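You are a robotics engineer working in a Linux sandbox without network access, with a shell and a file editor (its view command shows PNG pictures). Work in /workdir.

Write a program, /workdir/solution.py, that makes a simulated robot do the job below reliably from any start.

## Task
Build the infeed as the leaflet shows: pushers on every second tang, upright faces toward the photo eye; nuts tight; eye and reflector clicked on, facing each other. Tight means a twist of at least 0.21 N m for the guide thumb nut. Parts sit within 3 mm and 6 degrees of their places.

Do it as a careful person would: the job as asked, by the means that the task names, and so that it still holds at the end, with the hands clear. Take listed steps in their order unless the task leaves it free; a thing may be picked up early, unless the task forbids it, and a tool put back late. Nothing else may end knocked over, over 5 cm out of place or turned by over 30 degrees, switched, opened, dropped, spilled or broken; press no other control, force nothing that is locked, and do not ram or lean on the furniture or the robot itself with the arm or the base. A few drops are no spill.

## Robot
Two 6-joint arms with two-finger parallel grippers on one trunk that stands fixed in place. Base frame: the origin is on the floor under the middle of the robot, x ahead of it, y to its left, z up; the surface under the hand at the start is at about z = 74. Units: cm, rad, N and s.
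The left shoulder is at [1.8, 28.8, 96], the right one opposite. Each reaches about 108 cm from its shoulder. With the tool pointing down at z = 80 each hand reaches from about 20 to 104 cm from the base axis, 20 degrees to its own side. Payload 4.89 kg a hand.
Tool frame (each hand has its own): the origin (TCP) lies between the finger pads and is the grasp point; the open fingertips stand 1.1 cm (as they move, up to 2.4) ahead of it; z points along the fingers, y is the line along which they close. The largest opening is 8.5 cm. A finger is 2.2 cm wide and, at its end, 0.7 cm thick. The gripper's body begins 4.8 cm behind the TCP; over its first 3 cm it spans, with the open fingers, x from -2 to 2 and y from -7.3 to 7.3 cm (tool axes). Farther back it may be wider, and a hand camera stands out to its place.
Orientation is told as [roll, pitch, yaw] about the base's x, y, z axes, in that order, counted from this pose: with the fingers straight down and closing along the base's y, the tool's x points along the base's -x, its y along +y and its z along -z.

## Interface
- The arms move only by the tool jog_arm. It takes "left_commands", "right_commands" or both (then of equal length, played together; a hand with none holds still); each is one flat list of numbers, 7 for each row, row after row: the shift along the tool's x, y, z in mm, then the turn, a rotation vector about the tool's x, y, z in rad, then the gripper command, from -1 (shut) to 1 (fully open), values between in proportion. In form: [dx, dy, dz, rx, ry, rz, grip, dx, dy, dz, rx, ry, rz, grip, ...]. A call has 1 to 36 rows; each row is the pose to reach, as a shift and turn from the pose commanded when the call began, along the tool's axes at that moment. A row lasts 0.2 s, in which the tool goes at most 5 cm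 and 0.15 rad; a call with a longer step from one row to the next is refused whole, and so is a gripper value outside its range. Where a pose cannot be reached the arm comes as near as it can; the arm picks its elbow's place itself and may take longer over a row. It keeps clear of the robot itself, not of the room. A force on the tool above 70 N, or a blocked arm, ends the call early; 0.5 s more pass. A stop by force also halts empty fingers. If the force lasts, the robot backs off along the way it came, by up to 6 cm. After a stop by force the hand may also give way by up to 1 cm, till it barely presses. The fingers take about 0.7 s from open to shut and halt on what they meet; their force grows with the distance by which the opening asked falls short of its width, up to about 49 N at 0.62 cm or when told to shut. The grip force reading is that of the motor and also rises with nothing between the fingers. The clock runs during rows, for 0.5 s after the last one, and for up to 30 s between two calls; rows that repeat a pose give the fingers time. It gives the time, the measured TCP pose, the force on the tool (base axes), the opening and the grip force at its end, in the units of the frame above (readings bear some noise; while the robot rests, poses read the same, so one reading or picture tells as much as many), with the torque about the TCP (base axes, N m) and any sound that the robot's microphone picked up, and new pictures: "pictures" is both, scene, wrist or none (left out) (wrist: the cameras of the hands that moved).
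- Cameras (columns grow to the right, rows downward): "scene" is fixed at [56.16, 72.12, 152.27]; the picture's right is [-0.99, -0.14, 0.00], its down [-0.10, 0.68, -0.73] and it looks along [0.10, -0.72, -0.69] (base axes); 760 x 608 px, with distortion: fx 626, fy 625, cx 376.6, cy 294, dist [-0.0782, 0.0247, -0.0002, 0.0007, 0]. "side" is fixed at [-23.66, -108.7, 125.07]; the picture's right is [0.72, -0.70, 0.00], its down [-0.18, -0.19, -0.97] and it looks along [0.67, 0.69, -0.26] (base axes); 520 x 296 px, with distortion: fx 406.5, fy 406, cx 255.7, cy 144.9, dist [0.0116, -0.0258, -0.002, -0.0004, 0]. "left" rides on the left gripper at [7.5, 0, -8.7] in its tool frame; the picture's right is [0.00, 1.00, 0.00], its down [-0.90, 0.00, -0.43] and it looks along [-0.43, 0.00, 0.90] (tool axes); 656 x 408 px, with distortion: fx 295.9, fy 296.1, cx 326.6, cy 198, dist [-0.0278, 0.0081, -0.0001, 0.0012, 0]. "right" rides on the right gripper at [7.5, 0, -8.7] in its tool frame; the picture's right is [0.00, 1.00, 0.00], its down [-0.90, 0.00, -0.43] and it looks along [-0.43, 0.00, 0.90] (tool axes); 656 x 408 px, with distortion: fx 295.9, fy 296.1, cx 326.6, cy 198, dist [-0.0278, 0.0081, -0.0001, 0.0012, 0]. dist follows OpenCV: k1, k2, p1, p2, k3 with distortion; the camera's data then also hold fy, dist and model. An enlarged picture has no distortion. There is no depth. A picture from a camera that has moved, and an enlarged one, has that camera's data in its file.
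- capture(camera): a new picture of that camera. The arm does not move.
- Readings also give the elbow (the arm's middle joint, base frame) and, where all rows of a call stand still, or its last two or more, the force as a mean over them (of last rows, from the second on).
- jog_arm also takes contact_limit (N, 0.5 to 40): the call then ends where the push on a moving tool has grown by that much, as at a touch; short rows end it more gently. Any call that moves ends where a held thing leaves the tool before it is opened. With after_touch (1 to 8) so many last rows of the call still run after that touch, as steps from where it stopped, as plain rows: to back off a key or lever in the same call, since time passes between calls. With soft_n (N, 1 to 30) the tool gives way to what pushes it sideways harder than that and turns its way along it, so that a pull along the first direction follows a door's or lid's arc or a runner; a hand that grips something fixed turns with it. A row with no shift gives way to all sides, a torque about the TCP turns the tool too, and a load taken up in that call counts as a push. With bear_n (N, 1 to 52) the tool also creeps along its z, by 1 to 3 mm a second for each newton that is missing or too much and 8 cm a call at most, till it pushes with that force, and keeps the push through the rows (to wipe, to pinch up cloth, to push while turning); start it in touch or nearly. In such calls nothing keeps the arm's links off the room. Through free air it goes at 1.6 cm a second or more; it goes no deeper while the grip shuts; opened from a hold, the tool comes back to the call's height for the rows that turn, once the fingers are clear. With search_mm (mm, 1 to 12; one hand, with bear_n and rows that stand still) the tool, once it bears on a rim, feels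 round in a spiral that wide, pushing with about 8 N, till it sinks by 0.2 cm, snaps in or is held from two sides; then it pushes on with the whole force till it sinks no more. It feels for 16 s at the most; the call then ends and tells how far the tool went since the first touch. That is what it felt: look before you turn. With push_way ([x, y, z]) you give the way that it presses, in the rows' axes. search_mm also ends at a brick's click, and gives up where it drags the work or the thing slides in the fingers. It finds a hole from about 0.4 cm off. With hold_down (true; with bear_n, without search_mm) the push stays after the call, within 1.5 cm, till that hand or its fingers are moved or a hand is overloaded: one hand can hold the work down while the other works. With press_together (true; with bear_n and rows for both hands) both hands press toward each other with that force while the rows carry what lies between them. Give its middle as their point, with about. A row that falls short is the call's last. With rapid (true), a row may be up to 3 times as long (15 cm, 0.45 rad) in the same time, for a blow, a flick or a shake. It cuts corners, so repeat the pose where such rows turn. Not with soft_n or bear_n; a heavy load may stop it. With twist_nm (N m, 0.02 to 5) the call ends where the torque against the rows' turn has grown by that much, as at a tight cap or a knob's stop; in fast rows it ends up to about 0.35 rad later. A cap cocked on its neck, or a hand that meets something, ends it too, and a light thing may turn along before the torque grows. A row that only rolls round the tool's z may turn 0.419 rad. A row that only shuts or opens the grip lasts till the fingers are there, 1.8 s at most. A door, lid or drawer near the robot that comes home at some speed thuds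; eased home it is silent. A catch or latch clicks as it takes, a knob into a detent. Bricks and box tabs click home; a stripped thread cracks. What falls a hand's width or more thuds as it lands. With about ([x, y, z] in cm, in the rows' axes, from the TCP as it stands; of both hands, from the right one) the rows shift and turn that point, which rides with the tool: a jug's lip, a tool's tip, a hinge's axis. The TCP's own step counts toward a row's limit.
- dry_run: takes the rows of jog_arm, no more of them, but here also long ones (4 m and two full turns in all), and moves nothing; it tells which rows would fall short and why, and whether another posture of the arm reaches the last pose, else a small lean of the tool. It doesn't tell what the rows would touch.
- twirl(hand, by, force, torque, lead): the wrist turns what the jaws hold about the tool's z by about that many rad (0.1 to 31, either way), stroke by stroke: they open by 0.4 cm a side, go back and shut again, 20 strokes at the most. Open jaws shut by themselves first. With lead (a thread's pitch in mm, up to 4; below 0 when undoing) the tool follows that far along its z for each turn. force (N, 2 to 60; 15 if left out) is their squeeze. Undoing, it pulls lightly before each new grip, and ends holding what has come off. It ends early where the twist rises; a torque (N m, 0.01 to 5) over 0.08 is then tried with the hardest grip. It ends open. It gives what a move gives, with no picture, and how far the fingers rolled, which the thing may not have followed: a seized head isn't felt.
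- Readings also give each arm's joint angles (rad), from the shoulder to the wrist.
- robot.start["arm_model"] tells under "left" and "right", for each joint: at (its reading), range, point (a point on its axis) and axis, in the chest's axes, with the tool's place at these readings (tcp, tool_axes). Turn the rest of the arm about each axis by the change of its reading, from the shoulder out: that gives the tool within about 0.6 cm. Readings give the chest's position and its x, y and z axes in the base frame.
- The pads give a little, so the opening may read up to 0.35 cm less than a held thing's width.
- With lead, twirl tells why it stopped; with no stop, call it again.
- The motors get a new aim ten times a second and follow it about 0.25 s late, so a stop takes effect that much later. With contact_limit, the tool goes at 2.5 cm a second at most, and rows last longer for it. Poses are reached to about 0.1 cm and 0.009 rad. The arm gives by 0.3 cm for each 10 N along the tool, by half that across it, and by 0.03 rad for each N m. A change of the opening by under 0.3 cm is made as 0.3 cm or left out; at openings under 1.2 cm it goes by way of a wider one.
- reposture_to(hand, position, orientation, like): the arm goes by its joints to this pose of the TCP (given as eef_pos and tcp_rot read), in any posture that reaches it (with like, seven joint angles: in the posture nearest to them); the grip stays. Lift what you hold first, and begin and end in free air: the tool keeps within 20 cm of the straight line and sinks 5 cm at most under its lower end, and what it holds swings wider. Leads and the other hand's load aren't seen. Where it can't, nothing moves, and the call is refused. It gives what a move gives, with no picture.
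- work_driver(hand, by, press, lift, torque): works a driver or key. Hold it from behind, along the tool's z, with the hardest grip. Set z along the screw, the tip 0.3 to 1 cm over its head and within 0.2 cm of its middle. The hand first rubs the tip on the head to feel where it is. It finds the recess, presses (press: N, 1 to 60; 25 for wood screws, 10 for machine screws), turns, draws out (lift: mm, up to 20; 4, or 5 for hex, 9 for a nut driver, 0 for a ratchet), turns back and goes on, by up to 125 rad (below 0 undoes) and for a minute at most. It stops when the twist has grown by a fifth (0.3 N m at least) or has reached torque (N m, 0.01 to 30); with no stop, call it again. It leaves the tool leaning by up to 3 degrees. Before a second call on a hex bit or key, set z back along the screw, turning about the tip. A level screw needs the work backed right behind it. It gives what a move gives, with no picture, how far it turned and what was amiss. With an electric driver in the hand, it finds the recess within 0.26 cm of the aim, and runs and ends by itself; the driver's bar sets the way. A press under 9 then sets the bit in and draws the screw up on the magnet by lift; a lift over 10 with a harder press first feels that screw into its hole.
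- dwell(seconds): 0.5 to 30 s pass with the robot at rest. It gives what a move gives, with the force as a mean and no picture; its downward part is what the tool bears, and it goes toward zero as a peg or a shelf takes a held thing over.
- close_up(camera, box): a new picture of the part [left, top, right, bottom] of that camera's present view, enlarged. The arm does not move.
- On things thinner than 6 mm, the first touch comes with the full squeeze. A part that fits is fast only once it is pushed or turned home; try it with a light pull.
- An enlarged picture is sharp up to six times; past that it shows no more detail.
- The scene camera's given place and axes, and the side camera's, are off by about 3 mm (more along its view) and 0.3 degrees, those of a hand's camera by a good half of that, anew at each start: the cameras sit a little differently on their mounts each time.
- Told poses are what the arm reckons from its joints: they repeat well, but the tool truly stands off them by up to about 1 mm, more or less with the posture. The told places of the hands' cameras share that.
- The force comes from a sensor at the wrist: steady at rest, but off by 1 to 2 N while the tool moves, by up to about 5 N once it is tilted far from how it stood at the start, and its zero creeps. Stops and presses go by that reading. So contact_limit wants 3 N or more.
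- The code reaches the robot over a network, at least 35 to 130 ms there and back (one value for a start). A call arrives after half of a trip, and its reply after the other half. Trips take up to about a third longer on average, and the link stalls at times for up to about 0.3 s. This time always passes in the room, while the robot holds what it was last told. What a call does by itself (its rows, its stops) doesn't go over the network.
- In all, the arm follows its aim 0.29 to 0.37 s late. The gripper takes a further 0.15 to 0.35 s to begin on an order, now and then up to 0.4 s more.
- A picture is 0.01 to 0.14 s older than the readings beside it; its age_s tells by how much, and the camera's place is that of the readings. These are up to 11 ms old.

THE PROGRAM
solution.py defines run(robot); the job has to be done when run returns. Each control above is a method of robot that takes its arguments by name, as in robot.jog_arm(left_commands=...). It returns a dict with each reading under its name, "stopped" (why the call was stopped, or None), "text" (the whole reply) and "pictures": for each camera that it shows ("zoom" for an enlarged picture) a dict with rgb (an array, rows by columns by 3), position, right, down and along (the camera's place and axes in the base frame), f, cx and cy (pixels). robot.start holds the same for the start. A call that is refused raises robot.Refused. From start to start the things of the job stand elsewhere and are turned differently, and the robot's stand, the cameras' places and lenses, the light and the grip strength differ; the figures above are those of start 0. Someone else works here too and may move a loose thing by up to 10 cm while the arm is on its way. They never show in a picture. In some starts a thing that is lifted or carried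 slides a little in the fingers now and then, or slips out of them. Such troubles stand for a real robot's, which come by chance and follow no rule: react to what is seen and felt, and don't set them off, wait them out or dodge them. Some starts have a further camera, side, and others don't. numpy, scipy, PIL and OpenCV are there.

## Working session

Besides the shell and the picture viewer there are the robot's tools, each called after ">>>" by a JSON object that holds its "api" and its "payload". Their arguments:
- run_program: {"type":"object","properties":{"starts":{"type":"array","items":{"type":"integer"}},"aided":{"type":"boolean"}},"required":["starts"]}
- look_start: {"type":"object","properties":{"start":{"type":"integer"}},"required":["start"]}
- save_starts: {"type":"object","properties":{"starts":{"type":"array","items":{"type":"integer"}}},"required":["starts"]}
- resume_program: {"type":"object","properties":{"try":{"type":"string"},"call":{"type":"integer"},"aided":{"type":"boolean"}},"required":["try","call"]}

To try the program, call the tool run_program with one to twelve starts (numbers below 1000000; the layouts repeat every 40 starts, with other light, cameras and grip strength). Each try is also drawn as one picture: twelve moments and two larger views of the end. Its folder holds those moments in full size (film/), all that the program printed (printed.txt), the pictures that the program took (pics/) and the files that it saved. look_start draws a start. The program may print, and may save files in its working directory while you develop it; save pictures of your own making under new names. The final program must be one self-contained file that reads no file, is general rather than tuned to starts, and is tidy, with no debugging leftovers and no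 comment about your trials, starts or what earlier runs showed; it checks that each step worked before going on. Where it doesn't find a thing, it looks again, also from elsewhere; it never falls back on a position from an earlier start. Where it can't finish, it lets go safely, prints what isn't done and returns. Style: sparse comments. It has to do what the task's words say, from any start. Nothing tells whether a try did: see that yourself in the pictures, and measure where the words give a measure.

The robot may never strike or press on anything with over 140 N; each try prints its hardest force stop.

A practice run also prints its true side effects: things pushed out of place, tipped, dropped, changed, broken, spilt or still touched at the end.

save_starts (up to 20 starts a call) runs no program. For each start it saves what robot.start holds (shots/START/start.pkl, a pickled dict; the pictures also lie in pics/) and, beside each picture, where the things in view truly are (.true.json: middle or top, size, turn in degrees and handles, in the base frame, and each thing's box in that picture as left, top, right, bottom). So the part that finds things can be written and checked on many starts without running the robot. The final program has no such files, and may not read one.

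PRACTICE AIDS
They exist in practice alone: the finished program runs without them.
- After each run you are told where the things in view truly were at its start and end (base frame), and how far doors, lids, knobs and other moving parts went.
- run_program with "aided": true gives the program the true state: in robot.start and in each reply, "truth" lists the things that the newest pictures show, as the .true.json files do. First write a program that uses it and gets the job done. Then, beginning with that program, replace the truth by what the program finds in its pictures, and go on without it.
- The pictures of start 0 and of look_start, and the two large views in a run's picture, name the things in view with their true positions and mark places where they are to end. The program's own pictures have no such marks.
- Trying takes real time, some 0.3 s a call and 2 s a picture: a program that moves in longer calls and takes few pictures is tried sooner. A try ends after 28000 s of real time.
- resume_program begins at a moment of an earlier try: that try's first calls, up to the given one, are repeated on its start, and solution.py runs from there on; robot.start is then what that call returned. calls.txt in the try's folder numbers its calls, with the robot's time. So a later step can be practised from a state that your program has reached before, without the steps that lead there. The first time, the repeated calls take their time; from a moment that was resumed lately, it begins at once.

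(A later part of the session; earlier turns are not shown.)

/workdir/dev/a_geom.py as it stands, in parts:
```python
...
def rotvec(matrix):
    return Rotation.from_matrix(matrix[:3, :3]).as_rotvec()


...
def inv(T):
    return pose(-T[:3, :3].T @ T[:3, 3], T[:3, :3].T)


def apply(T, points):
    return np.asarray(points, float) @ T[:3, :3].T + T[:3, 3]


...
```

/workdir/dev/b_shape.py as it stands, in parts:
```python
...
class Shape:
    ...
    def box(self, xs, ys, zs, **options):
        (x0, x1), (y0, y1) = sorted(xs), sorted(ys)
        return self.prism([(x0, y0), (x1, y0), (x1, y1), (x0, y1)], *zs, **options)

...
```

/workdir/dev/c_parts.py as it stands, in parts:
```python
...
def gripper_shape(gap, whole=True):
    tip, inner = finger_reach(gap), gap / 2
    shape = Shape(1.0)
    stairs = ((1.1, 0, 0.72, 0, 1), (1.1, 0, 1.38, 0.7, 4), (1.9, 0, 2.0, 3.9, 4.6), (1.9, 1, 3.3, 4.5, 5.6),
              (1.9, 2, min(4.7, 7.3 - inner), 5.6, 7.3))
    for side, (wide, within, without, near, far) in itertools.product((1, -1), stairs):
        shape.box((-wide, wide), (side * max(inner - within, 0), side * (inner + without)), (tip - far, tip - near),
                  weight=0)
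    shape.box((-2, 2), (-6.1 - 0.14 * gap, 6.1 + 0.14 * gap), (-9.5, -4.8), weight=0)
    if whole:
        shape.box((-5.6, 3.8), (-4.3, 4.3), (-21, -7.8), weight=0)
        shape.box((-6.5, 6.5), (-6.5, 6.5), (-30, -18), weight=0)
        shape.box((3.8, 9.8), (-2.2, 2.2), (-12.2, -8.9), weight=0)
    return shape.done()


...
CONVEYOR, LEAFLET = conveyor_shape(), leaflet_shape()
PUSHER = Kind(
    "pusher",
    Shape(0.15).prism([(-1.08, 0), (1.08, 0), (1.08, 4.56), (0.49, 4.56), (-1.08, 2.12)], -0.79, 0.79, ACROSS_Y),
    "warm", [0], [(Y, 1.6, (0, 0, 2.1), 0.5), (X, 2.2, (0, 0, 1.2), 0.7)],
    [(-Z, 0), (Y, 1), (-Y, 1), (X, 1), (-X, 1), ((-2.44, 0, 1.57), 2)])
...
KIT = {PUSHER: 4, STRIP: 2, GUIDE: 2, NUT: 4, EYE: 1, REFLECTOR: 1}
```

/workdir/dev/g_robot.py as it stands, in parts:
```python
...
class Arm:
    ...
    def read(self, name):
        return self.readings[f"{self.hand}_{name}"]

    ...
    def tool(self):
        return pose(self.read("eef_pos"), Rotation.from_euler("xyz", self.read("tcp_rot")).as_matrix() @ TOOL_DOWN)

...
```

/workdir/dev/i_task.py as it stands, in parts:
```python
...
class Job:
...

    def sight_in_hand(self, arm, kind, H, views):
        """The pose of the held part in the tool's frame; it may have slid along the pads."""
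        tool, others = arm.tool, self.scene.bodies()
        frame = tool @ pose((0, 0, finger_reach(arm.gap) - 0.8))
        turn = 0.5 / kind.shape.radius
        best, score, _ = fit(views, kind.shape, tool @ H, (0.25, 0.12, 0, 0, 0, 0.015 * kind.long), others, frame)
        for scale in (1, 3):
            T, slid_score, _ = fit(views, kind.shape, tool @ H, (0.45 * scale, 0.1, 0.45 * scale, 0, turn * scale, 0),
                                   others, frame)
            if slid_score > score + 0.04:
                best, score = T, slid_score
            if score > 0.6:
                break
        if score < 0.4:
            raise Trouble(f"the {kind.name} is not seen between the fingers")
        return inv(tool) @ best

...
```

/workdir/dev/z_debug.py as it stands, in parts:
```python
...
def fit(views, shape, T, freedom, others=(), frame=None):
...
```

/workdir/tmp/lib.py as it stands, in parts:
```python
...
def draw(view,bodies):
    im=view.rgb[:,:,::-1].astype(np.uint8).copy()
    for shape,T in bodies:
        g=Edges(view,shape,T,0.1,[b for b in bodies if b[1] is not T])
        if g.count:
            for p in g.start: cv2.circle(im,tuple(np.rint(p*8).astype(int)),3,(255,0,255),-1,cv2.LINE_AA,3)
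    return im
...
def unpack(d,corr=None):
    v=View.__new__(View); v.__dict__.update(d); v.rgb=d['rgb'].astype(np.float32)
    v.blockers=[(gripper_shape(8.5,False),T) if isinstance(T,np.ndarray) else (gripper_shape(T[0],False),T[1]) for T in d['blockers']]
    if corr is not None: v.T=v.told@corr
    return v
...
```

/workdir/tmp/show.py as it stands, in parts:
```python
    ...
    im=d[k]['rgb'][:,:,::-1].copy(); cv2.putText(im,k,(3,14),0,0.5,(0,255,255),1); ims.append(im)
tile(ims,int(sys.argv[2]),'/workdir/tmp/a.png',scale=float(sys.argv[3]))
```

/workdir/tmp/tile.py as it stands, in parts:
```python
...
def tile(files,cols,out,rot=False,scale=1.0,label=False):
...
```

```bash
cd /workdir && cat dev/e_fit.py dev/f_scene.py
```

```text
# ---------------------------------------------------------------- fitting shapes to pictures

class View:
    """A picture with its camera, and what the grippers may hide in it."""

    def __init__(self, picture, correction=np.eye(4), blockers=()):
        self.rgb = picture["rgb"].astype(np.float32)
        axes = np.column_stack([picture["right"], picture["down"], picture["along"]])
        self.told = pose(picture["position"], Rotation.from_matrix(axes).as_matrix())
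        self.T = self.told @ correction
        self.focal = np.array([picture["f"], picture.get("fy", picture["f"])])
        self.centre = np.array([picture["cx"], picture["cy"]])
        self.dist = np.array(picture.get("dist", np.zeros(5)), float)
        self.size = np.array(self.rgb.shape[1::-1])
        self.blockers = list(blockers)

    def pixels(self, local):
        x, y = np.moveaxis(local[..., :2] / np.maximum(local[..., 2:], 0.05), -1, 0)
        k1, k2, p1, p2, k3 = self.dist
        r2 = np.minimum(x * x + y * y, 4.0)
        gain = 1 + r2 * (k1 + r2 * (k2 + r2 * k3))
        bent = [x * gain + 2 * p1 * x * y + p2 * (r2 + 2 * x * x), y * gain + p1 * (r2 + 2 * y * y) + 2 * p2 * x * y]
        return np.stack(bent, -1) * self.focal + self.centre

    def project(self, points):
        return self.pixels(apply(inv(self.T), points))

    def ground(self, pixels, height):
        """Where the rays through these pixels meet a level plane."""
        lens = np.array([[self.focal[0], 0, self.centre[0]], [0, self.focal[1], self.centre[1]], [0, 0, 1]])
        flat = cv2.undistortPoints(np.asarray(pixels, float).reshape(-1, 1, 2), lens, self.dist)[:, 0]
        rays = np.c_[flat, np.ones(len(flat))] @ self.T[:3, :3].T
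        return self.T[:3, 3] + rays * (height - self.T[2, 3]) / np.minimum(rays[:, 2:], -1e-3)

    def sample(self, pixels, image=None):
        pixels = np.asarray(pixels, np.float32)
        return cv2.remap(self.rgb if image is None else image, pixels[..., 0], pixels[..., 1], cv2.INTER_LINEAR,
                         borderMode=cv2.BORDER_REPLICATE)

    def sees(self, points, others=(), margin=3):
        local = apply(inv(self.T), points)
        pixels = self.pixels(local)
        seen = np.all((pixels > margin) & (pixels < self.size - 1 - margin), -1) & (local[..., 2] > 2)
        for shape, T in [*self.blockers, *others]:
            if seen.any():
                seen[seen] = ~shape.hides(T, self.T[:3, 3], points[seen], 0.06)
        return seen


class Edges:
    """The contrast across each visible edge point of a shape, out to `reach` on either side."""

    def __init__(self, view, shape, T, reach, others=()):
        self.view = view
        eye = apply(inv(T), view.T[:3, 3])
        sight = unit(eye - shape.points)
        facing = np.sum(sight * shape.faces, 1), np.sum(sight * shape.others, 1)
        most, least = np.maximum(*facing), np.minimum(*facing)
        keep = np.where(shape.outline_only, (most > 0) & (least <= 0), most > 0.03)
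        keep &= np.abs(np.sum(sight * shape.tangents, 1)) < 0.95
        lifted = apply(T, shape.points + 0.08 * unit(shape.faces + shape.others))
        keep[keep] = view.sees(lifted[keep], others)
        keep[keep] = ~shape.hides(T, view.T[:3, 3], lifted[keep])
        self.count = int(keep.sum())
        if not self.count:
            return
        self.points, self.weights = shape.points[keep], shape.weights[keep]
        local = apply(inv(view.T) @ T, self.points)
        self.scale = view.focal[0] / np.median(local[:, 2])
        self.start = view.pixels(local)
        along = unit(view.project(apply(T, self.points + 0.01 * shape.tangents[keep])) - self.start)
        self.across = along[:, ::-1] * [1, -1]
        self.span = int(reach * self.scale) + 4
        steps = np.arange(-self.span - 1, self.span + 2)
        line = self.start[:, None] + steps[:, None] * self.across[:, None]
        profile = sum(view.sample(line + s * along[:, None]) for s in (-2, -1, 0, 1, 2)) / 5
        profile = ndimage.gaussian_filter1d(profile, 0.7, axis=1, mode="nearest")
        self.slope = np.linalg.norm(profile[:, 2:] - profile[:, :-2], axis=2)
        contrast = self.slope / (np.linalg.norm(profile[:, 1:-1], axis=2) + 50)
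        peak = self.slope >= ndimage.maximum_filter1d(self.slope, 3, axis=1)
        peak[:, [0, -1]] = False
        self.strength = peak * contrast ** 2 / (contrast ** 2 + 0.07 ** 2)

    def offsets(self, T, camera=None):
        moved = self.view.pixels(apply(inv(self.view.T if camera is None else camera) @ T, self.points))
        return np.sum((moved - self.start) * self.across, 1)

    def nearest(self, expected, width):
        """Sub-pixel offset and weight of the best edge near each expected offset."""
        steps = np.arange(-self.span, self.span + 1)
        merit = self.strength * np.sqrt(self.slope) * np.exp(-0.5 * ((steps - expected[:, None]) / width) ** 2)
        rows, best = np.arange(self.count), np.clip(merit.argmax(1), 1, 2 * self.span - 1)
        a, b, c = (self.slope[rows, best + i] for i in (-1, 0, 1))
        fine = np.clip(0.5 * (c - a) / np.maximum(2 * b - a - c, 1e-6), -0.5, 0.5)
        return steps[best] + fine, self.strength[rows, best] * self.weights


def robust_solve(groups, predict, prior, widths=(0.06, 0.04, 0.03)):
    """Parameters that bring predict(edges, parameters) onto the edges found; `prior` holds their spreads."""
    values = np.zeros(len(prior))
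    step = np.eye(len(prior)) * 1e-4
    for width in widths:
        found = [g.nearest(predict(g, values), max(width * g.scale, 1.0)) for g in groups]
        for _ in range(3):
            normal = np.diag(1 / np.square(prior))
            pull = -normal @ values
            for g, (target, weight) in zip(groups, found):
                now = predict(g, values)
                slopes = np.stack([predict(g, values + s) - now for s in step], 1) / 1e-4
                spread = max(width * g.scale / 2, 0.5)
                weight = weight / (1 + ((target - now) / spread) ** 2) / (4 * spread ** 2)
                normal += slopes.T @ (slopes * weight[:, None])
                pull += slopes.T @ (weight * (target - now))
            values = values + np.linalg.solve(normal, pull)
    return values


def agreement(groups, T):
    """Share of the visible edge points that lie on an edge of the picture."""
    hit = total = 0.0
    for g in groups:
        now = g.offsets(T)
        width = max(0.04 * g.scale, 1.0)
        target, weight = g.nearest(now, width)
        hit += np.sum(weight * np.exp(-0.5 * ((target - now) / width) ** 2))
        total += g.weights.sum()
    return hit / max(total, 1e-9)


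def fit(views, shape, T, freedom, others=(), frame=None):
    """Moves a shape from T onto its edges in the views. Gives the pose, the agreement and the number of points.

    `freedom` is how far it may shift along and turn about the axes of `frame` (level, at its middle, if left out).
    """
    freedom = np.asarray(freedom, float)
    free = np.flatnonzero(freedom)
    frame = pose(apply(T, shape.middle)) if frame is None else frame
    lever = np.where(free < 3, 1.0, shape.radius)

    def moved(T, values):
        twist = np.zeros(6)
        twist[free] = values
        return frame @ pose(twist[:3], rot(twist[3:])) @ inv(frame) @ T

    def look(T, reach):
        return [g for g in (Edges(view, shape, T, reach, others) for view in views) if g.count]

    span = freedom[free] * lever
    for _ in range(2):
        groups = look(T, np.linalg.norm(span))
        if not groups:
            return T, 0.0, 0
        pitch = max(np.sort(span)[-3:].max() / 7, 0.03)
        axes = [np.arange(-int(s / pitch), int(s / pitch) + 1) * pitch for s in span]
        grid = np.stack(np.meshgrid(*axes), -1).reshape(-1, len(free)) / lever
        score = -0.01 * np.linalg.norm(grid / freedom[free], axis=1) * sum(g.weights.sum() for g in groups)
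        for g in groups:
            slopes = np.stack([g.offsets(moved(T, s)) for s in np.eye(len(free)) * 1e-3], 1) / 1e-3
            blur = max(0.6 * pitch * g.scale, 0.8)
            soft = np.minimum(ndimage.gaussian_filter1d(g.strength, blur, axis=1) * blur * 2.5,
                              ndimage.maximum_filter1d(g.strength, 2 * int(2 * blur) + 1, axis=1))
            index = np.clip(np.rint(grid @ slopes.T).astype(int) + g.span, 0, 2 * g.span)
            score += soft[np.arange(g.count), index] @ g.weights
        T = moved(T, grid[score.argmax()])
        if pitch < 0.07:
            break
        span = np.minimum(span, 1.5 * pitch)
    groups = look(T, 0.15)
    if not groups:
        return T, 0.0, 0
    T = moved(T, robust_solve(groups, lambda g, values: g.offsets(moved(T, values)), freedom[free] / 2))
    return T, agreement(groups, T), sum(g.count for g in groups)


def calibrate(looks, shape, T):
    """The error of a hand camera's mount, from two sets of pictures of a level shape at opposite turns of the hand."""
    places = [fit(views, shape, T, (0.8, 0.8, 0.5, 0, 0, 0))[0][:3, 3] for views in looks]
    T = pose([*np.mean(places, 0)[:2], T[2, 3]], T[:3, :3])
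    correction = pose(np.mean([(T[:3, 3] - place) @ views[0].told[:3, :3] for place, views in zip(places, looks)], 0))
    views = sum(looks, [])
    prior = [0.2, 0.2, 0.2, 0.003, 0.003, 0.003, 0.5, 0.5, 0.02]

    def placed(values):
        return pose(T[:3, 3] + [*values[6:8], 0], rot(Z * values[8]) @ T[:3, :3])

    def predict(edges, values):
        return edges.offsets(placed(values), edges.view.T @ pose(values[:3], rot(values[3:6])))

    for width in (0.15, 0.08, 0.05):
        for view in views:
            view.T = view.told @ correction
        groups = [g for g in (Edges(view, shape, T, 2 * width) for view in views) if g.count]
        values = robust_solve(groups, predict, prior, (width, 0.7 * width))
        T, correction = placed(values), correction @ pose(values[:3], rot(values[3:6]))
    for view in views:
        view.T = view.told @ correction
    return correction, T, agreement([g for g in (Edges(view, shape, T, 0.1) for view in views) if g.count], T)


# ---------------------------------------------------------------- finding things

class Part:
    def __init__(self, kind, T, score=0.0):
        self.kind, self.T, self.score = kind, T, score

    @property
    def body(self):
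        return self.kind.shape, self.T

    @property
    def middle(self):
        return apply(self.T, self.kind.shape.middle)


def cover(view, bodies, grow=0):
    """The pixels that these shapes take up."""
    mask = np.zeros(view.size[::-1], np.uint8)
    for shape, T in bodies:
        to_camera = inv(view.T) @ T
        for solid in shape.solids:
            local = apply(to_camera, solid)
            if local[:, 2].min() > 0.5:
                cv2.fillConvexPoly(mask, cv2.convexHull(np.rint(view.pixels(local)).astype(np.int32)), 1)
    return cv2.dilate(mask, np.ones((2 * grow + 1,) * 2, np.uint8)) > 0


def has_paint(name, rgb, bench):
    """Tells the colours of the kit apart, relative to the colour of the bench."""
    relative = (rgb + 4) / (bench + 4)
    r, g, b = np.moveaxis(relative, -1, 0)
    most, least = np.maximum(np.maximum(r, g), b), np.minimum(np.minimum(r, g), b)
    if name == "warm":
        return (r > 1.9 * g) & (r > 2.2 * b) & (r > 0.45)
    if name == "green":
        return (g > 1.5 * r) & (g > 1.3 * b) & (g > 0.2)
    if name == "blue":
        return (b > 2.0 * r) & (b > 1.25 * g) & (b > 0.3)
    if name == "pale":
        return (least > 1.3) & (most < 1.6 * least)
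    return np.maximum(g, b) < (0.6 if name == "black" else 1.1)


def disc(radius):
    return cv2.getStructuringElement(cv2.MORPH_ELLIPSE, (2 * int(radius) + 1,) * 2)


def best_place(views, inside, outside, places):
    """Of these (x, y, yaw), the one where the inside points look brightest against the outside points."""
    total = np.zeros(len(places))
    cos, sin = np.cos(places[:, 2:]), np.sin(places[:, 2:])
    points = np.vstack([inside, outside])
    world = np.stack([places[:, :1] + cos * points[:, 0] - sin * points[:, 1],
                      places[:, 1:2] + sin * points[:, 0] + cos * points[:, 1], 0 * cos + points[:, 2]], -1)
    for view in views:
        light = np.log(cv2.GaussianBlur(view.rgb.min(2), (0, 0), 1.5) + 20)
        light[cover(view, view.blockers, 3)] = np.nan
        light[[0, -1]] = light[:, [0, -1]] = np.nan
        for i in range(0, len(places), 5000):
            values = view.sample(view.project(world[i:i + 5000]), light)
            total[i:i + 5000] += np.nansum(np.clip(values[:, :len(inside)] - values[:, len(inside):], -0.3, 0.7), 1)
    return places[total.argmax()]


def grid_of(*axes):
    return np.stack(np.meshgrid(*axes, indexing="ij"), -1).reshape(-1, len(axes))


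class Scene:
    """Where the conveyor, the leaflet and the parts are."""

    def __init__(self):
        self.conveyor = self.leaflet = self.bench = None
        self.loose, self.built = [], []

    def bodies(self, without=None, sure=False, away_from=None):
        fixed = [(shape, T) for shape, T in ((CONVEYOR, self.conveyor), (LEAFLET, self.leaflet)) if T is not None]
        loose = [part for part in self.loose if (not sure or part.score > 0.88 or part.kind.long)
                 and (away_from is None or np.linalg.norm((part.middle - away_from)[:2]) > 2.2)]
        return fixed + [part.body for part in loose + self.built if part is not without]

    def on_bench(self, points, margin=0.0):
        local = apply(inv(self.conveyor), points)
        return (np.abs(local[..., 0] - 1.7) < 65 - margin) & (np.abs(local[..., 1] - 8.2) < 35 - margin)

    def find_conveyor(self, views):
        pairs = [((x, s * a), (x, s * b)) for x in np.linspace(-13, 14, 7) for s in (1, -1)
                 for a, b in ((2, 0.6), (5.2, 6.9))]
        pairs += [((a, y), (b, y)) for y in (-5, -2.2, 2.2, 5) for a, b in ((-13.6, -15.4), (14.2, 18.8))]
        pairs += [((14.0, y), (16.4, y)) for y in (-4, 4)] * 3
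        inside, outside = (np.c_[side, np.full(len(side), TABLE + DECK)] for side in np.swapaxes(pairs, 0, 1))
        place = best_place(views, inside, outside, grid_of(np.arange(58, 98, 0.8), np.arange(-30, 42, 0.8),
                                                           np.arange(-0.15, 0.16, 0.075) - np.pi / 2))
        place = best_place(views, inside, outside, place + grid_of(np.arange(-1, 1.1, 0.25), np.arange(-3, 3.1, 0.25),
                                                                   np.arange(-0.06, 0.07, 0.02)))
        T = pose((*place[:2], TABLE + DECK), rot(Z * place[2]))
        T, score, _ = fit(views, CONVEYOR, T, (0.6, 1.2, 0, 0, 0, 0.03))
        self.conveyor = T if score > 0.4 else None
        return self.conveyor is not None

    def find_leaflet(self, views):
        pairs = [((x, 1.0), (x, -1.5)) for x in np.linspace(-20, 20, 11)]
        pairs += [((s * 20.2, up), (s * 22.5, up)) for up in (1, 3, 6, 10, 15) for s in (1, -1)]
        inside, outside = (np.c_[side[:, 0], side[:, 1] * 0.48 - 9.4, side[:, 1] * 0.88 + TABLE]
                           for side in np.swapaxes(pairs, 0, 1))
        around = grid_of(np.arange(16, 38, 0.8), np.arange(-16, 20, 1.0), np.arange(-0.28, 0.29, 0.035))
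        place = best_place(views, inside, outside, around + [*self.conveyor[:2, 3], heading(self.conveyor[:, 0])])
        T = pose((*place[:2], TABLE), rot(Z * place[2]))
        self.leaflet = fit(views, LEAFLET, T, (0.8, 0.8, 0, 0, 0, 0.03), self.bodies())[0]

    def open_bench(self, view, bodies, grow=2):
        """The pixels that show the bench or something not yet known on it."""
        columns, rows = np.arange(0, view.size[0] + 7, 8), np.arange(0, view.size[1] + 7, 8)
        local = apply(inv(self.conveyor), view.ground(grid_of(rows, columns)[:, ::-1], TABLE + 1))
        depth = np.minimum(64.3 - np.abs(local[:, 0] - 1.7), 35 - np.abs(local[:, 1] - 8)).reshape(len(rows), -1)
        pixels = grid_of(np.arange(view.size[1]), np.arange(view.size[0]))[:, ::-1].reshape(*view.size[::-1], 2)
        inside = view.sample(pixels / 8, np.clip(depth, -20, 20).astype(np.float32)) > 0
        return inside & ~cover(view, view.blockers, 4) & ~cover(view, bodies, grow)

    def colours(self, view, part, others):
        """For rays that should meet the coloured faces of a part: whether the picture has that colour there."""
        shape, eye = part.kind.shape, view.T[:3, 3]
        steps = np.linspace(-0.9, 0.9, 7)
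        inner = apply(part.T, shape.middle + grid_of(steps, steps, steps) * np.ptp(shape.corners, axis=0) / 2)
        entries = shape.hits(part.T, eye, inner)
        met = np.isfinite(entries.min(0)) & np.isin(entries.argmin(0), part.kind.painted)
        points = eye + (inner[met] - eye) * (entries.min(0)[met, None] - 0.005)
        points = points[view.sees(points, others)]
        if not len(points):
            return np.zeros(0, bool)
        rgb = view.sample(view.project(points)[None])[0]
        matches = has_paint(part.kind.paint, rgb, self.bench)
        glare = np.all(rgb > 1.15 * self.bench, 1)
        return matches[matches | ~glare]

    def nearest_views(self, views, part, others, share=0.25):
        spots = apply(part.T, part.kind.shape.corners * 0.5 + part.kind.shape.middle * 0.5)
        if part.kind.long:
            spots = apply(part.T, part.kind.shape.points[::9])
        views = [view for view in views if view.sees(spots, others).mean() > share]
        return sorted(views, key=lambda view: np.linalg.norm(view.T[:3, 3] - part.middle) / view.focal[0])[:4]

    def settle(self, views, part, reach, others):
        """Fits a part that lies on something level. Its score is 0 unless edges and colour bear it out."""
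        kind = part.kind
        turn = 0 if kind.turned and abs(part.T[2, 2]) > 0.99 else min(reach / kind.shape.radius, 0.25)
        T, score, count = fit(views, kind.shape, part.T, (reach, reach, 0, 0, 0, turn), others)
        found = Part(kind, T)
        if count > 0.1 * len(kind.shape.points):
            matches = np.concatenate([self.colours(view, found, others) for view in views])
            share = (matches.sum() + 8) / (len(matches) + 10)
            if score > 0.4 and share > (0.3 if kind is GUIDE else 0.7):
                found.score = score + 0.3 * share
        return found

    def admit(self, part):
        """Lists a part unless a better one takes up its place."""
        rivals = [other for other in self.loose if np.linalg.norm(other.middle - part.middle) < 1.8]
        if part.score > max([0.6] + [other.score for other in rivals]):
            self.loose = [other for other in self.loose if other not in rivals] + [part]

    def guesses(self, view, kind, blob, free, rests):
        """Poses of a small part that fill a blob of its colour, best first."""
        rows, columns = np.nonzero(blob)
        centre = np.array([columns.mean(), rows.mean()])
        pad = int(4 * view.focal[0] / np.linalg.norm(view.ground([centre], TABLE)[0] - view.T[:3, 3]))
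        corner = np.maximum(centre.astype(int) - pad, 0)
        window = np.s_[corner[1]:int(centre[1]) + pad, corner[0]:int(centre[0]) + pad]
        found = []
        for down, _ in rests:
            for yaw in np.arange(1 if kind.turned and abs(down[2]) > 0.99 else 24) * np.pi / 12:
                height, aim = apply(kind.lying(down, (0, 0), yaw), kind.shape.middle)[2], centre
                for _ in range(3):
                    T = kind.lying(down, view.ground([aim], height)[0], yaw)
                    shown = np.zeros(free[window].shape, np.uint8)
                    for i in kind.painted:
                        outline = np.rint((view.project(apply(T, kind.shape.solids[i])) - corner) * 4)
                        cv2.fillConvexPoly(shown, cv2.convexHull(outline.astype(np.int32)), 1, shift=2)
                    shown = (shown > 0) & free[window]
                    if not shown.any():
                        break
                    aim = aim + centre - corner - np.argwhere(shown).mean(0)[::-1]
                else:
                    found.append((np.sum(shown & blob[window]) / np.sum(shown | blob[window]), T))
        return [T for overlap, T in sorted(found, key=lambda guess: -guess[0]) if overlap > 0.55]

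    def blobs(self, views, paint):
        """Patches of a colour that a small part on the bench might make, largest first."""
        found = []
        for view in views:
            free = ~cover(view, view.blockers, 4) & ~cover(view, self.bodies(sure=True), 1)
            mask = has_paint(paint, cv2.GaussianBlur(view.rgb, (0, 0), 0.7), self.bench) & free
            scale = view.focal[0] / (view.T[2, 3] - TABLE)
            mask = cv2.morphologyEx(mask.astype(np.uint8), cv2.MORPH_OPEN, disc((0.5 if paint == "black" else 0.2) * scale))
            count, labels, stats, centres = cv2.connectedComponentsWithStats(mask)
            for i in range(1, count):
                spot = view.ground([centres[i]], TABLE + 2)[0]
                ray = spot - view.T[:3, 3]
                area = stats[i, 4] * (ray @ view.T[:3, 2]) ** 3 / np.linalg.norm(ray) / view.focal[0] ** 2
                if 1.2 < area < 22 and self.on_bench(spot, -3):
                    found.append((stats[i, 4], view, labels == i, free, spot))
        return [blob[1:] for blob in sorted(found, key=lambda blob: -blob[0])]

    def find_small(self, views, paint, kinds, fallen=False):
        for view, blob, free, spot in self.blobs(views, paint):
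            for kind in kinds:
                if np.sum(blob & cover(view, self.bodies(sure=True))) > 0.5 * blob.sum():
                    break
                tried = []
                for T in self.guesses(view, kind, blob, free, kind.rests[:None if fallen else 1 + (kind is EYE)]):
                    if len(tried) < 4 + 4 * fallen and all(np.linalg.norm(rotvec(inv(T) @ U)) > 0.4 for U in tried):
                        tried.append(T)
                        others = self.bodies(away_from=spot)
                        near = self.nearest_views(views, Part(kind, T), others)
                        self.admit(self.settle(near, Part(kind, T), 0.35, others))

    def find_nuts(self, views):
        """An upright nut shows a black hole in an even, dark ring."""
        cell = 0.15
        xs, ys = np.arange(-29, 36, cell) + self.conveyor[0, 3], np.arange(-68, 65, cell) + self.conveyor[1, 3]
        plane = grid_of(xs, ys, [TABLE + 3.18]).reshape(len(xs), len(ys), 3)
        ring = disc(7) - np.pad(disc(4), 3)
        spots = []
        for view in views:
            grey = (view.rgb / self.bench).mean(2).astype(np.float32)
            grey[cover(view, view.blockers, 4) | cover(view, self.bodies(sure=True))] = 9
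            grey[[0, -1]] = grey[:, [0, -1]] = 9
            level = np.log(cv2.GaussianBlur(view.sample(view.project(plane), grey), (0, 0), 0.7) + 0.05)
            depth = (cv2.erode(level, ring) - level) * (cv2.dilate(level, ring) < 0.3)
            peaks = np.argwhere((depth > 0.3) & (depth >= cv2.dilate(depth, disc(8))))
            spots += [(depth[i, j], plane[i, j]) for i, j in peaks]
        tried = []
        for _, spot in sorted(spots, key=lambda spot: -spot[0])[:30]:
            if all(np.linalg.norm(spot - other) > 0.8 for other in tried):
                tried.append(spot)
                part, others = Part(NUT, NUT.lying(-Z, spot, 0)), self.bodies(away_from=spot)
                self.admit(self.settle(self.nearest_views(views, part, others), part, 0.3, others))

    def find_long(self, views, kind):
        cell = 0.4
        xs, ys = np.arange(-30, 46, cell) + self.conveyor[0, 3], np.arange(-70, 70, cell) + self.conveyor[1, 3]
        ground = grid_of(xs, ys, [TABLE + 1.0]).reshape(len(xs), len(ys), 3)
        votes, looks = np.zeros((2, len(xs), len(ys)), np.float32)
        for view in views:
            free = self.open_bench(view, self.bodies())
            free[[0, -1]] = free[:, [0, -1]] = False
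            pixels = view.project(ground)
            looks += view.sample(pixels, free.astype(np.float32))
            votes += view.sample(pixels, (free & has_paint(kind.paint, view.rgb, self.bench)).astype(np.float32))
        evidence = (votes - 0.3 * looks) / np.maximum(looks, 1)
        half_width = np.ptp(kind.shape.corners[:, 1]) / 2
        offsets = grid_of(np.arange(-40, 41) * cell, np.arange(-40, 41) * cell).reshape(81, 81, 2)
        yaws = np.arange(60) * np.pi / 60
        for _ in range(4):
            if np.sum(evidence > 0.2) * cell ** 2 < 15 or not self.lacks(kind):
                return
            scores = []
            for yaw in yaws:
                along, across = np.abs(np.moveaxis(offsets @ rot(Z * yaw)[:2, :2], -1, 0))
                inside = (along < 13.5) & (across < half_width)
                rim = (along < 15) & (across < half_width + 0.8) & ~inside
                scores.append(cv2.filter2D(evidence, -1, ((inside - 0.6 * rim) / inside.sum()).astype(np.float32)))
            k, i, j = np.unravel_index(np.argmax(scores), (len(yaws), len(xs), len(ys)))
            if scores[k][i, j] < 0.17:
                return
            others = self.bodies()
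            for flip in (0, np.pi)[:3 - len(kind.twins)]:
                part = Part(kind, kind.lying(-Z, ground[i, j], yaws[k] + flip))
                self.admit(self.settle(self.nearest_views(views, part, others), part, 1.5, others))
            along, across = np.abs(np.moveaxis((ground - ground[i, j]) @ rot(Z * yaws[k]), -1, 0))[:2]
            evidence[(along < 14.5) & (across < half_width + 0.7)] = 0

    def lacks(self, kind):
        return sum(part.kind is kind and part.score > 0.72 for part in self.loose + self.built) < KIT[kind]

    def observe(self, views):
        """Brings the list of loose parts up to date with wide pictures."""
        bare = [view.rgb[self.open_bench(view, self.bodies())][::7] for view in views]
        if sum(map(len, bare)) > 500:
            self.bench = np.median(np.vstack(bare), 0)
        for part in list(self.loose):
            others = self.bodies(part)
            near = self.nearest_views(views, part, others, 0.7)
            if near:
                self.loose.remove(part)
                self.admit(self.settle(near, part, 0.4, others))
        self.find_small(views, "blue", [EYE])
        self.find_small(views, "warm", [PUSHER, REFLECTOR])
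        self.find_long(views, STRIP)
        self.find_long(views, GUIDE)
        self.find_nuts(views)
        for kind, count in KIT.items():
            ranked = sorted((part for part in self.loose if part.kind is kind), key=lambda part: -part.score)
            for part in ranked[count - sum(part.kind is kind for part in self.built):]:
                self.loose.remove(part)
```

```bash
cd /workdir && cat tmp/lib.py tmp/mk.sh tmp/crop.py tmp/tr.py tmp/tile.py tmp/plan.py; ls runs/010_start0 runs/010_start0/film; cat runs/010_start0/calls.txt | cut -c1-150 | sed -n '1,12p;130,145p'
```

```text
import glob,pickle,sys,time,json,os
sys.path.insert(0,'/workdir/tmp')
exec(''.join(open(f).read() for f in sorted(glob.glob('/workdir/dev/[a-i]_*.py'))))
from tile import tile
np.set_printoptions(precision=2,suppress=True,linewidth=170)
def draw(view,bodies):
    im=view.rgb[:,:,::-1].astype(np.uint8).copy()
    for shape,T in bodies:
        g=Edges(view,shape,T,0.1,[b for b in bodies if b[1] is not T])
        if g.count:
            for p in g.start: cv2.circle(im,tuple(np.rint(p*8).astype(int)),3,(255,0,255),-1,cv2.LINE_AA,3)
    return im
NAMES={'chain pusher':PUSHER,'wear strip':STRIP,'side guide':GUIDE,'guide thumb nut':NUT,'photo eye':EYE,'reflector':REFLECTOR}
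def compare(scene,things):
    out=[]; used=set()
    for t in things:
        k=NAMES.get(t['name'])
        if not k: continue
        c=[p for p in scene.loose if p.kind is k and np.linalg.norm(p.middle[:2]-t['centre'][:2])<1.5]
        if not c: out.append(f"MISS {k.name} {t['centre'][:2]}"); continue
        p=c[0]; used.add(id(p)); e=np.linalg.norm(p.middle-t['centre'])
        ax=p.T[:3,0] if k not in (EYE,REFLECTOR) else (p.T[:3,0] if k is EYE else p.T[:3,1])
        a=np.degrees(heading(ax))-t['yaw']+(90 if k is EYE else 0)
        m={PUSHER:360,GUIDE:360,STRIP:180,NUT:1e-9}.get(k,180); a=(a+m/2)%m-m/2
        if e>0.7 or abs(a)>10 or (k not in(EYE,REFLECTOR) and p.T[2,2]<.99): out.append(f"BAD {k.name} {t['centre'][:2]} e{e:.1f} a{a:.0f} s{p.score:.2f} up{p.T[2,2]:.1f}")
    out+=[f'EXTRA {p.kind.name} {p.middle[:2].round(0)} s{p.score:.2f}' for p in scene.loose if id(p) not in used]
    return out
def unpack(d,corr=None):
    v=View.__new__(View); v.__dict__.update(d); v.rgb=d['rgb'].astype(np.float32)
    v.blockers=[(gripper_shape(8.5,False),T) if isinstance(T,np.ndarray) else (gripper_shape(T[0],False),T[1]) for T in d['blockers']]
    if corr is not None: v.T=v.told@corr
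    return v
def survey(st,run='009'):
    d=pickle.load(open(f'/workdir/runs/{run}_start{st}/data.pkl','rb'))
    views=[unpack(p,d['cal'][h][1]) for h in HANDS for p in d['survey'][h]]
    near=[unpack(l[0],d['cal'][h][1]) for h in HANDS for l in d['cal'][h][0]]
    return views,near,d['cal']['left'][2]
#!/bin/bash
cd /workdir; cat dev/[a-i]_*.py dev/z_debug.py > solution.py; python -c "import solution"
exec(open('/workdir/tmp/lib.py').read())
# args: start,x,y ...
ims=[]
for a in sys.argv[1:]:
    st,x,y=a.split(','); views,near,C=survey(st); P=np.array([[float(x),float(y),75.6]])
    vs=sorted([v for v in views+near if v.sees(P,margin=12)[0]],key=lambda v:np.linalg.norm(v.T[:3,3]-P[0]))[:6]
    for k in range(6):
        if k>=len(vs): ims.append(np.zeros((240,240,3),np.uint8)); continue
        v=vs[k]; c=v.project(P)[0]
        im=cv2.resize(cv2.getRectSubPix(v.rgb[:,:,::-1].astype(np.uint8),(60,60),tuple(map(float,c))),None,fx=4,fy=4,interpolation=cv2.INTER_CUBIC)
        cv2.putText(im,a+str(v.rgb[int(c[1]),int(c[0])].astype(int)),(2,12),0,0.4,(0,255,255),1); ims.append(im)
tile(ims,6,'tmp/a.png')
import json,glob
def truth(i):
    out={}
    for f in glob.glob(f'shots/{i}/pics/*.true.json'):
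        for t in json.load(open(f))['things']:
            out[(t['name'],tuple(t.get('centre',t.get('top'))))]=t
    return list(out.values())
if __name__=='__main__':
  import collections,numpy as np
  d=collections.defaultdict(list)
  for i in range(40):
    T=truth(i)
    print(i,dict(collections.Counter(t['name'] for t in T)))
    for t in T: d[t['name']].append(t)
  for k,v in d.items():
    c=np.array([t['centre'] for t in v])
    print(k,len(v),c.min(0),c.max(0),set(tuple(t['size']) for t in v),set(t['tilt'] for t in v), set(tuple(t.keys()) for t in v))
    print(sorted(int(t['yaw']) for t in v))
import cv2,numpy as np,sys
def tile(files,cols,out,rot=False,scale=1.0,label=False):
    ims=[cv2.imread(f) if isinstance(f,str) else f for f in files]
    if rot: ims=[i[::-1,::-1] for i in ims]
    if scale!=1: ims=[cv2.resize(i,None,fx=scale,fy=scale,interpolation=cv2.INTER_AREA) for i in ims]
    H=max(i.shape[0] for i in ims); W=max(i.shape[1] for i in ims)
    rows=-(-len(ims)//cols)
    o=np.zeros((rows*H,cols*W,3),np.uint8)
    for k,i in enumerate(ims):
        o[k//cols*H:k//cols*H+i.shape[0],k%cols*W:k%cols*W+i.shape[1]]=i
        if label and isinstance(files[k],str): cv2.putText(o,files[k].split('/')[-1][:-4],(k%cols*W+3,k//cols*H+14),0,0.5,(0,255,255),1)
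    cv2.imwrite(out,o)
if __name__=='__main__':
    tile(sys.argv[4:],int(sys.argv[2]),sys.argv[1],scale=float(sys.argv[3]),label=True)
exec(open('/workdir/tmp/lib.py').read())
from tr import truth
CONV=pickle.load(open('tmp/conv.pkl','rb'))
class A:
    def __init__(s,start,h): s.hand=h; s.kin=Kinematics(start,h)
def true_scene(i):
    sc=Scene(); x,y,_=CONV[i]
    sc.conveyor=pose([round((x-74)/5)*5+74,round((y-0.5-1.7)/5)*5+1.68,78.4],rot(-Z*np.pi/2))
    for t in truth(i):
        if t['name']=='leaflet': sc.leaflet=pose([*t['centre'][:2],74],rot(Z*np.radians(t['yaw'])))
        k=NAMES.get(t['name'])
        if not k: continue
        down=k.rests[0][0]; T=k.lying(down,t['centre'],0); yaw=np.radians(t['yaw'])
        if k is EYE: yaw+=-np.pi/2-heading(T[:,0])
        if k is REFLECTOR: yaw-=heading(T[:,1])
        sc.loose.append(Part(k,k.lying(down,t['centre'],yaw),1.0))
    return sc
if __name__=='__main__':
  for i in map(int,sys.argv[1:]):
    start=pickle.load(open(f'shots/{i}/start.pkl','rb')); arms=[A(start,h) for h in HANDS]
    sc=true_scene(i); t0=time.time(); out=[]
    for kind in KIT:
        goals=places_for(kind,sc.conveyor)
        for n in range(12):
            if not goals: break
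            pls=[Planner(sc,arms,p,goals) for p in sc.loose if p.kind is kind]
            ms=[m for m in (p.direct() for p in pls) if m and m.cost<STAGING_COST] or list(filter(None,(p.best() for p in pls)))
            if not ms:
                out.append(f'\n   FAIL {kind.name} {[p.part.middle[:2].round(1) for p in pls]} picks {[np.isfinite(p.pick.costs).sum() for p in pls]} goals {[np.isfinite(g.costs).sum() for g in pls[0].goals]}\n')
                for p in pls: sc.loose.remove(p.part)
                sc.built+=[Part(kind,g,1) for g in goals]
                break
            m=min(ms,key=lambda m:m.cost); lean=lambda T:int(round(np.degrees(np.arccos(min(-T[2,2],1)))))
            lp,lq=lean(m.part.T@m.taken),lean(m.held@m.grasp)
            out.append(f"{kind.name.split()[-1][0]}{m.arm.hand[0].upper()}{'' if m.final else '~'}"+(f'({lp},{lq})' if lp or lq else '')+(f'o{m.opening-m.width:.1f}' if m.opening-m.width<1.5 else '')+(f'R{np.degrees(np.linalg.norm(rotvec(inv(m.held)@m.target))):.0f}' if abs(m.held[2,2]-m.target[2,2])>1e-4 else '')+(f'c{m.cost:.0f}' if m.final and m.cost>2 else '')+('s' if m.slide.any() else '')+(f'x{abs(apply(m.grasp,[0,0,2])[0]):.0f}' if kind.long and abs(apply(m.grasp,[0,0,2])[0])>1.5 else '')+(f'w{m.width}' if kind is PUSHER and m.width>2 else ''))
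            m.part.T=m.target
            if m.final:
                sc.loose.remove(m.part); sc.built.append(m.part); goals=[g for g in goals if np.linalg.norm(g[:3,3]-m.target[:3,3])>1]
    print(i,sc.conveyor[:2,3],f'{time.time()-t0:.0f}s',' '.join(out),flush=True)
runs/010_start0:
calls.txt
film
film.png
log.pkl
pics
printed.txt
solution.py

runs/010_start0/film:
00_0s.png
01_19s.png
02_34s.png
03_63s.png
04_79s.png
05_102s.png
06_116s.png
07_148s.png
08_168s.png
09_197s.png
10_220s.png
11_250s.png
1 2.0 s jog_arm
2 5.8 s jog_arm
3 6.0 s capture
4 8.6 s jog_arm
5 8.8 s capture
6 11.2 s jog_arm
7 11.3 s capture
8 15.2 s jog_arm
9 18.8 s jog_arm
10 18.9 s capture
11 21.6 s jog_arm
12 21.7 s capture
130 223.4 s jog_arm
131 226.0 s jog_arm
132 227.7 s jog_arm
133 229.1 s jog_arm
134 233.3 s jog_arm
135 237.3 s jog_arm
136 237.4 s capture
137 237.8 s close_up
138 239.4 s jog_arm
139 243.3 s jog_arm
140 245.5 s jog_arm
141 249.5 s jog_arm
```

```bash
cd /workdir && cat > tmp/logv.py <<'EOF'
exec(open('/workdir/tmp/lib.py').read())
SH={k.name:k.shape for k in KIT}; SH['conveyor']=CONVEYOR; SH['leaflet']=LEAFLET
def load(run):
    L=pickle.load(open(f'/workdir/runs/{run}/log.pkl','rb'))
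    vs=[]
    for d in L['views']:
        d=dict(d); d['rgb']=cv2.imdecode(d['rgb'],1); vs.append(unpack(d))
    return vs,L
if __name__=='__main__':
    vs,L=load(sys.argv[1]); ims=[]
    cols=int(sys.argv[2]); scale=float(sys.argv[3])
    for a in sys.argv[4:]:
        raw=a.endswith('r'); i=int(a.rstrip('r'))
        fs={}
        for f in L['fits']:
            if i in f[2] and (f[1] not in fs or f[5]>fs[f[1]][5]+0.04): fs[f[1]]=f
        im=draw(vs[i],[] if raw else [(SH[n],f[4]) for n,f in fs.items()])
        cv2.putText(im,str(i),(3,18),0,0.6,(0,255,255),2); ims.append(im)
    tile(ims,cols,'/workdir/tmp/a.png',scale=scale)
EOF
python tmp/logv.py 010_start0 2 1 20 21 24 25 55r 56r
```

```text
(no output)
```

View /workdir/tmp/a.png

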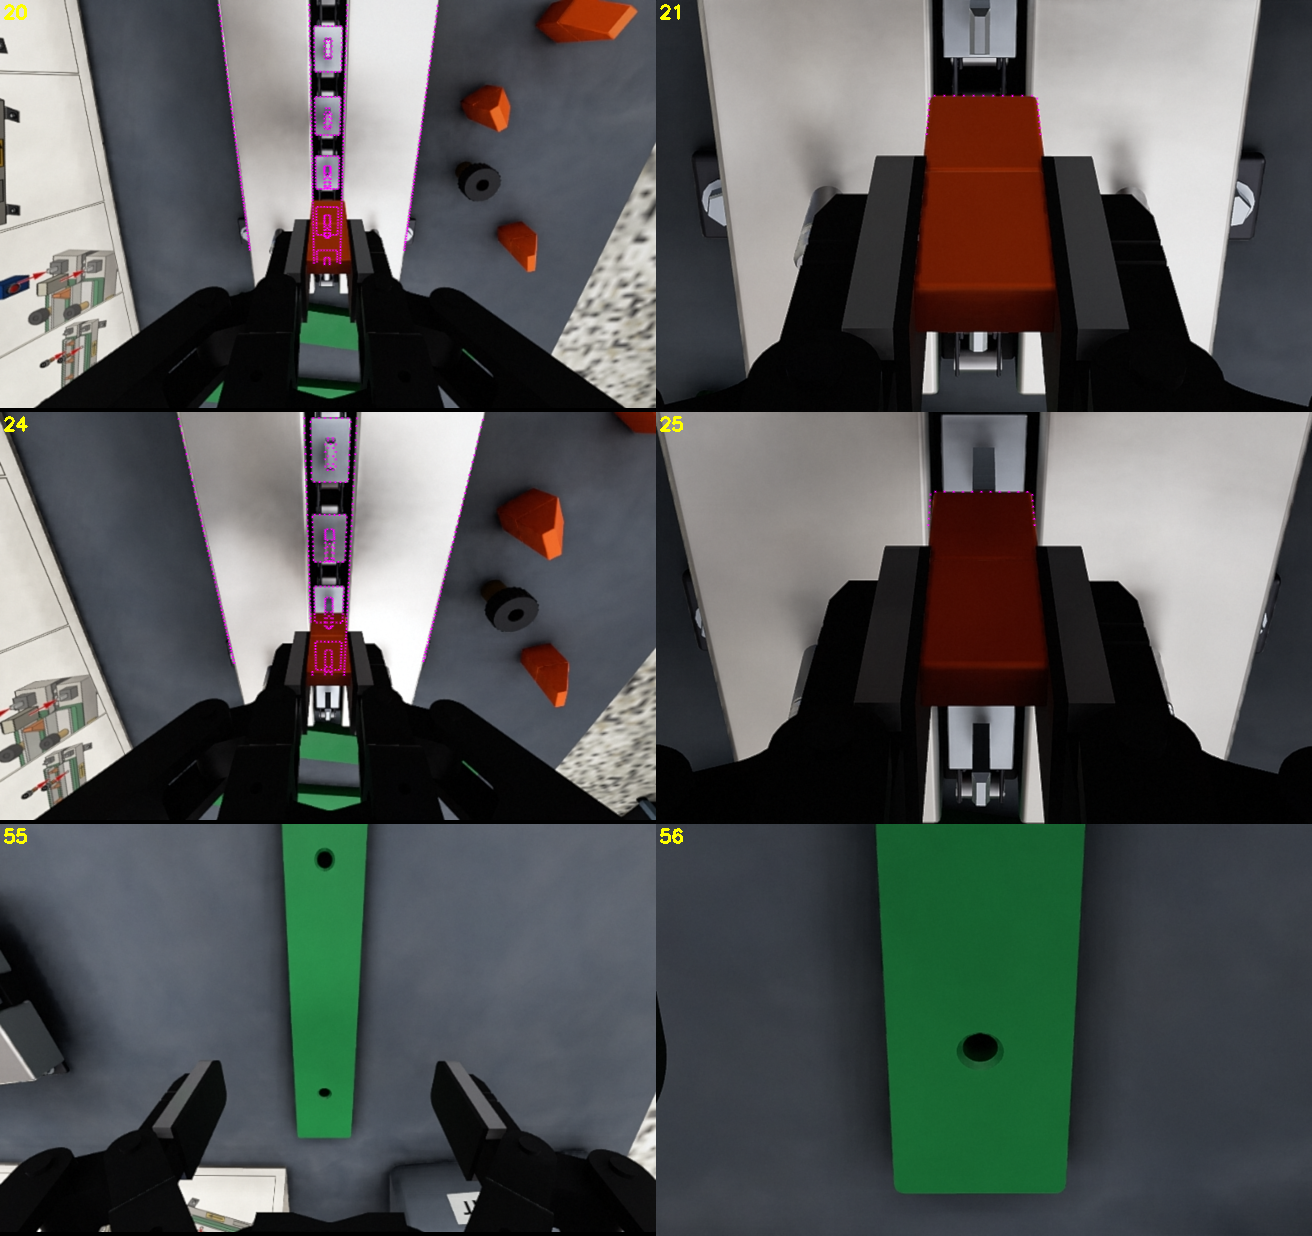

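```bash
cd /workdir && python - <<'EOF'
s=open('dev/c_parts.py').read()
s=s.replace("""        shape.box((-wide, wide), (side * max(inner - within, 0), side * (inner + without)), (tip - far, tip - near),
                  weight=0)""","""        ys = side * max(inner - within, min(inner, 0.8)), side * (inner + without)
        shape.box((-wide, wide), ys, (tip - far, tip - near), weight=0)""")
open('dev/c_parts.py','w').write(s)
EOF
cat > tmp/t1.py <<'EOF'
exec(open('/workdir/tmp/logv.py').read().split("if __name__")[0])
vs,L=load('010_start0'); ims=[]
first={}
for f in L['fits']:
    if f[0]=='sight_in_hand' and f[1]=='pusher':
        i=f[2][0]; v=vs[i]; tool=v.blockers[0][1]
        if i in (21,29,37,45) and i not in first: H=inv(tool)@f[3]
        if i in first: continue
        first[i]=1
        frame=f[6]; T0=tool@H
        def rep(r):
            D=inv(frame)@r[0]@inv(T0)@frame; b=apply(inv(T0)@r[0],[0,0,0])
            return f"d{D[:3,3]} r{np.degrees(rotvec(D))[1]:.1f} foot{b} s{r[1]:.2f} n{r[2]}"
        a=fit([v],PUSHER.shape,T0,(0.25,0.12,0,0,0,0),(),frame); b=fit([v],PUSHER.shape,T0,(0.45,0.1,0.45,0,0.2,0),(),frame); c=fit([v],PUSHER.shape,T0,(0.45,0.1,0.45,0,0,0),(),frame)
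        print(i,rep(a),'|',rep(c),'|',rep(b))
        if i in (21,25,45,49): ims.append(draw(v,[(PUSHER.shape,a[0])]))
tile(ims,2,'tmp/a.png')
EOF
python tmp/t1.py
```

```text
21 d[-0.14 -0.03  0.  ] r0.0 foot[-0.14  0.03  0.  ] s0.81 n47 | d[-0.04 -0.03 -0.12] r0.0 foot[-0.04  0.03  0.12] s0.86 n51 | d[-0.18 -0.03  0.1 ] r1.1 foot[-0.14  0.03 -0.1 ] s0.91 n49
23 d[-0.15  0.01 -0.  ] r-0.0 foot[-0.15 -0.01  0.  ] s0.80 n49 | d[-0.08  0.01 -0.09] r-0.0 foot[-0.08 -0.01  0.09] s0.84 n49 | d[-0.14  0.01 -0.  ] r0.6 foot[-0.11 -0.01  0.  ] s0.89 n47
25 d[-0.16 -0.07 -0.  ] r-0.0 foot[-0.16  0.07  0.  ] s0.76 n47 | d[-0.07 -0.07 -0.12] r-0.0 foot[-0.07  0.07  0.12] s0.83 n47 | d[ 0.18 -0.11 -0.5 ] r-1.9 foot[0.1  0.11 0.5 ] s0.81 n90
29 d[-0.1  -0.01 -0.  ] r-0.0 foot[-0.1   0.01  0.  ] s0.87 n51 | d[-0.08 -0.01 -0.03] r-0.0 foot[-0.08  0.01  0.03] s0.87 n51 | d[-0.18 -0.01  0.13] r0.8 foot[-0.15  0.01 -0.13] s0.90 n51
31 d[-0.14  0.   -0.  ] r0.0 foot[-0.14 -0.    0.  ] s0.84 n49 | d[-0.09  0.   -0.07] r0.0 foot[-0.09 -0.    0.07] s0.86 n49 | d[-0.18  0.    0.06] r0.7 foot[-0.15 -0.   -0.06] s0.89 n49
33 d[-0.1  -0.03 -0.  ] r0.0 foot[-0.1   0.03  0.  ] s0.79 n49 | d[-0.05 -0.03 -0.06] r0.0 foot[-0.05  0.03  0.06] s0.82 n49 | d[-0.2  -0.04  0.17] r1.0 foot[-0.16  0.04 -0.17] s0.79 n49
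37 d[-0.06  0.02 -0.  ] r-0.0 foot[-0.06 -0.02  0.  ] s0.85 n49 | d[-0.04  0.02 -0.04] r-0.0 foot[-0.04 -0.02  0.04] s0.85 n51 | d[-0.09  0.02  0.05] r0.5 foot[-0.07 -0.02 -0.05] s0.88 n49
39 d[-0.02 -0.    0.  ] r0.0 foot[-0.02  0.   -0.  ] s0.87 n53 | d[-0.02 -0.   -0.01] r0.0 foot[-0.02  0.    0.01] s0.86 n53 | d[-0.12 -0.    0.15] r0.9 foot[-0.08  0.   -0.15] s0.90 n53
41 d[-0.09 -0.02 -0.  ] r0.0 foot[-0.09  0.02  0.  ] s0.81 n49 | d[-0.07 -0.02 -0.04] r0.0 foot[-0.07  0.02  0.04] s0.81 n51 | d[ 0.23  0.04 -0.5 ] r-2.2 foot[ 0.14 -0.04  0.5 ] s0.82 n90
45 d[ 0.06 -0.05  0.  ] r0.0 foot[-0.06 -0.05  0.  ] s0.79 n70 | d[ 0.02 -0.05  0.07] r0.0 foot[-0.02 -0.05 -0.07] s0.80 n70 | d[ 0.01 -0.05  0.08] r0.2 foot[-0.02 -0.05 -0.08] s0.80 n70
47 d[ 0.02 -0.03  0.  ] r0.0 foot[-0.02 -0.03  0.  ] s0.77 n61 | d[ 0.02 -0.03 -0.  ] r0.0 foot[-0.02 -0.03  0.  ] s0.79 n70 | d[-0.   -0.03  0.03] r0.4 foot[-0.01 -0.03 -0.03] s0.77 n64
49 d[ 0.03 -0.04  0.  ] r0.0 foot[-0.03 -0.04  0.  ] s0.73 n70 | d[ 0.04 -0.03 -0.01] r0.0 foot[-0.04 -0.03  0.01] s0.75 n61 | d[ 0.06 -0.04 -0.04] r-0.4 foot[-0.05 -0.04  0.04] s0.75 n70
```

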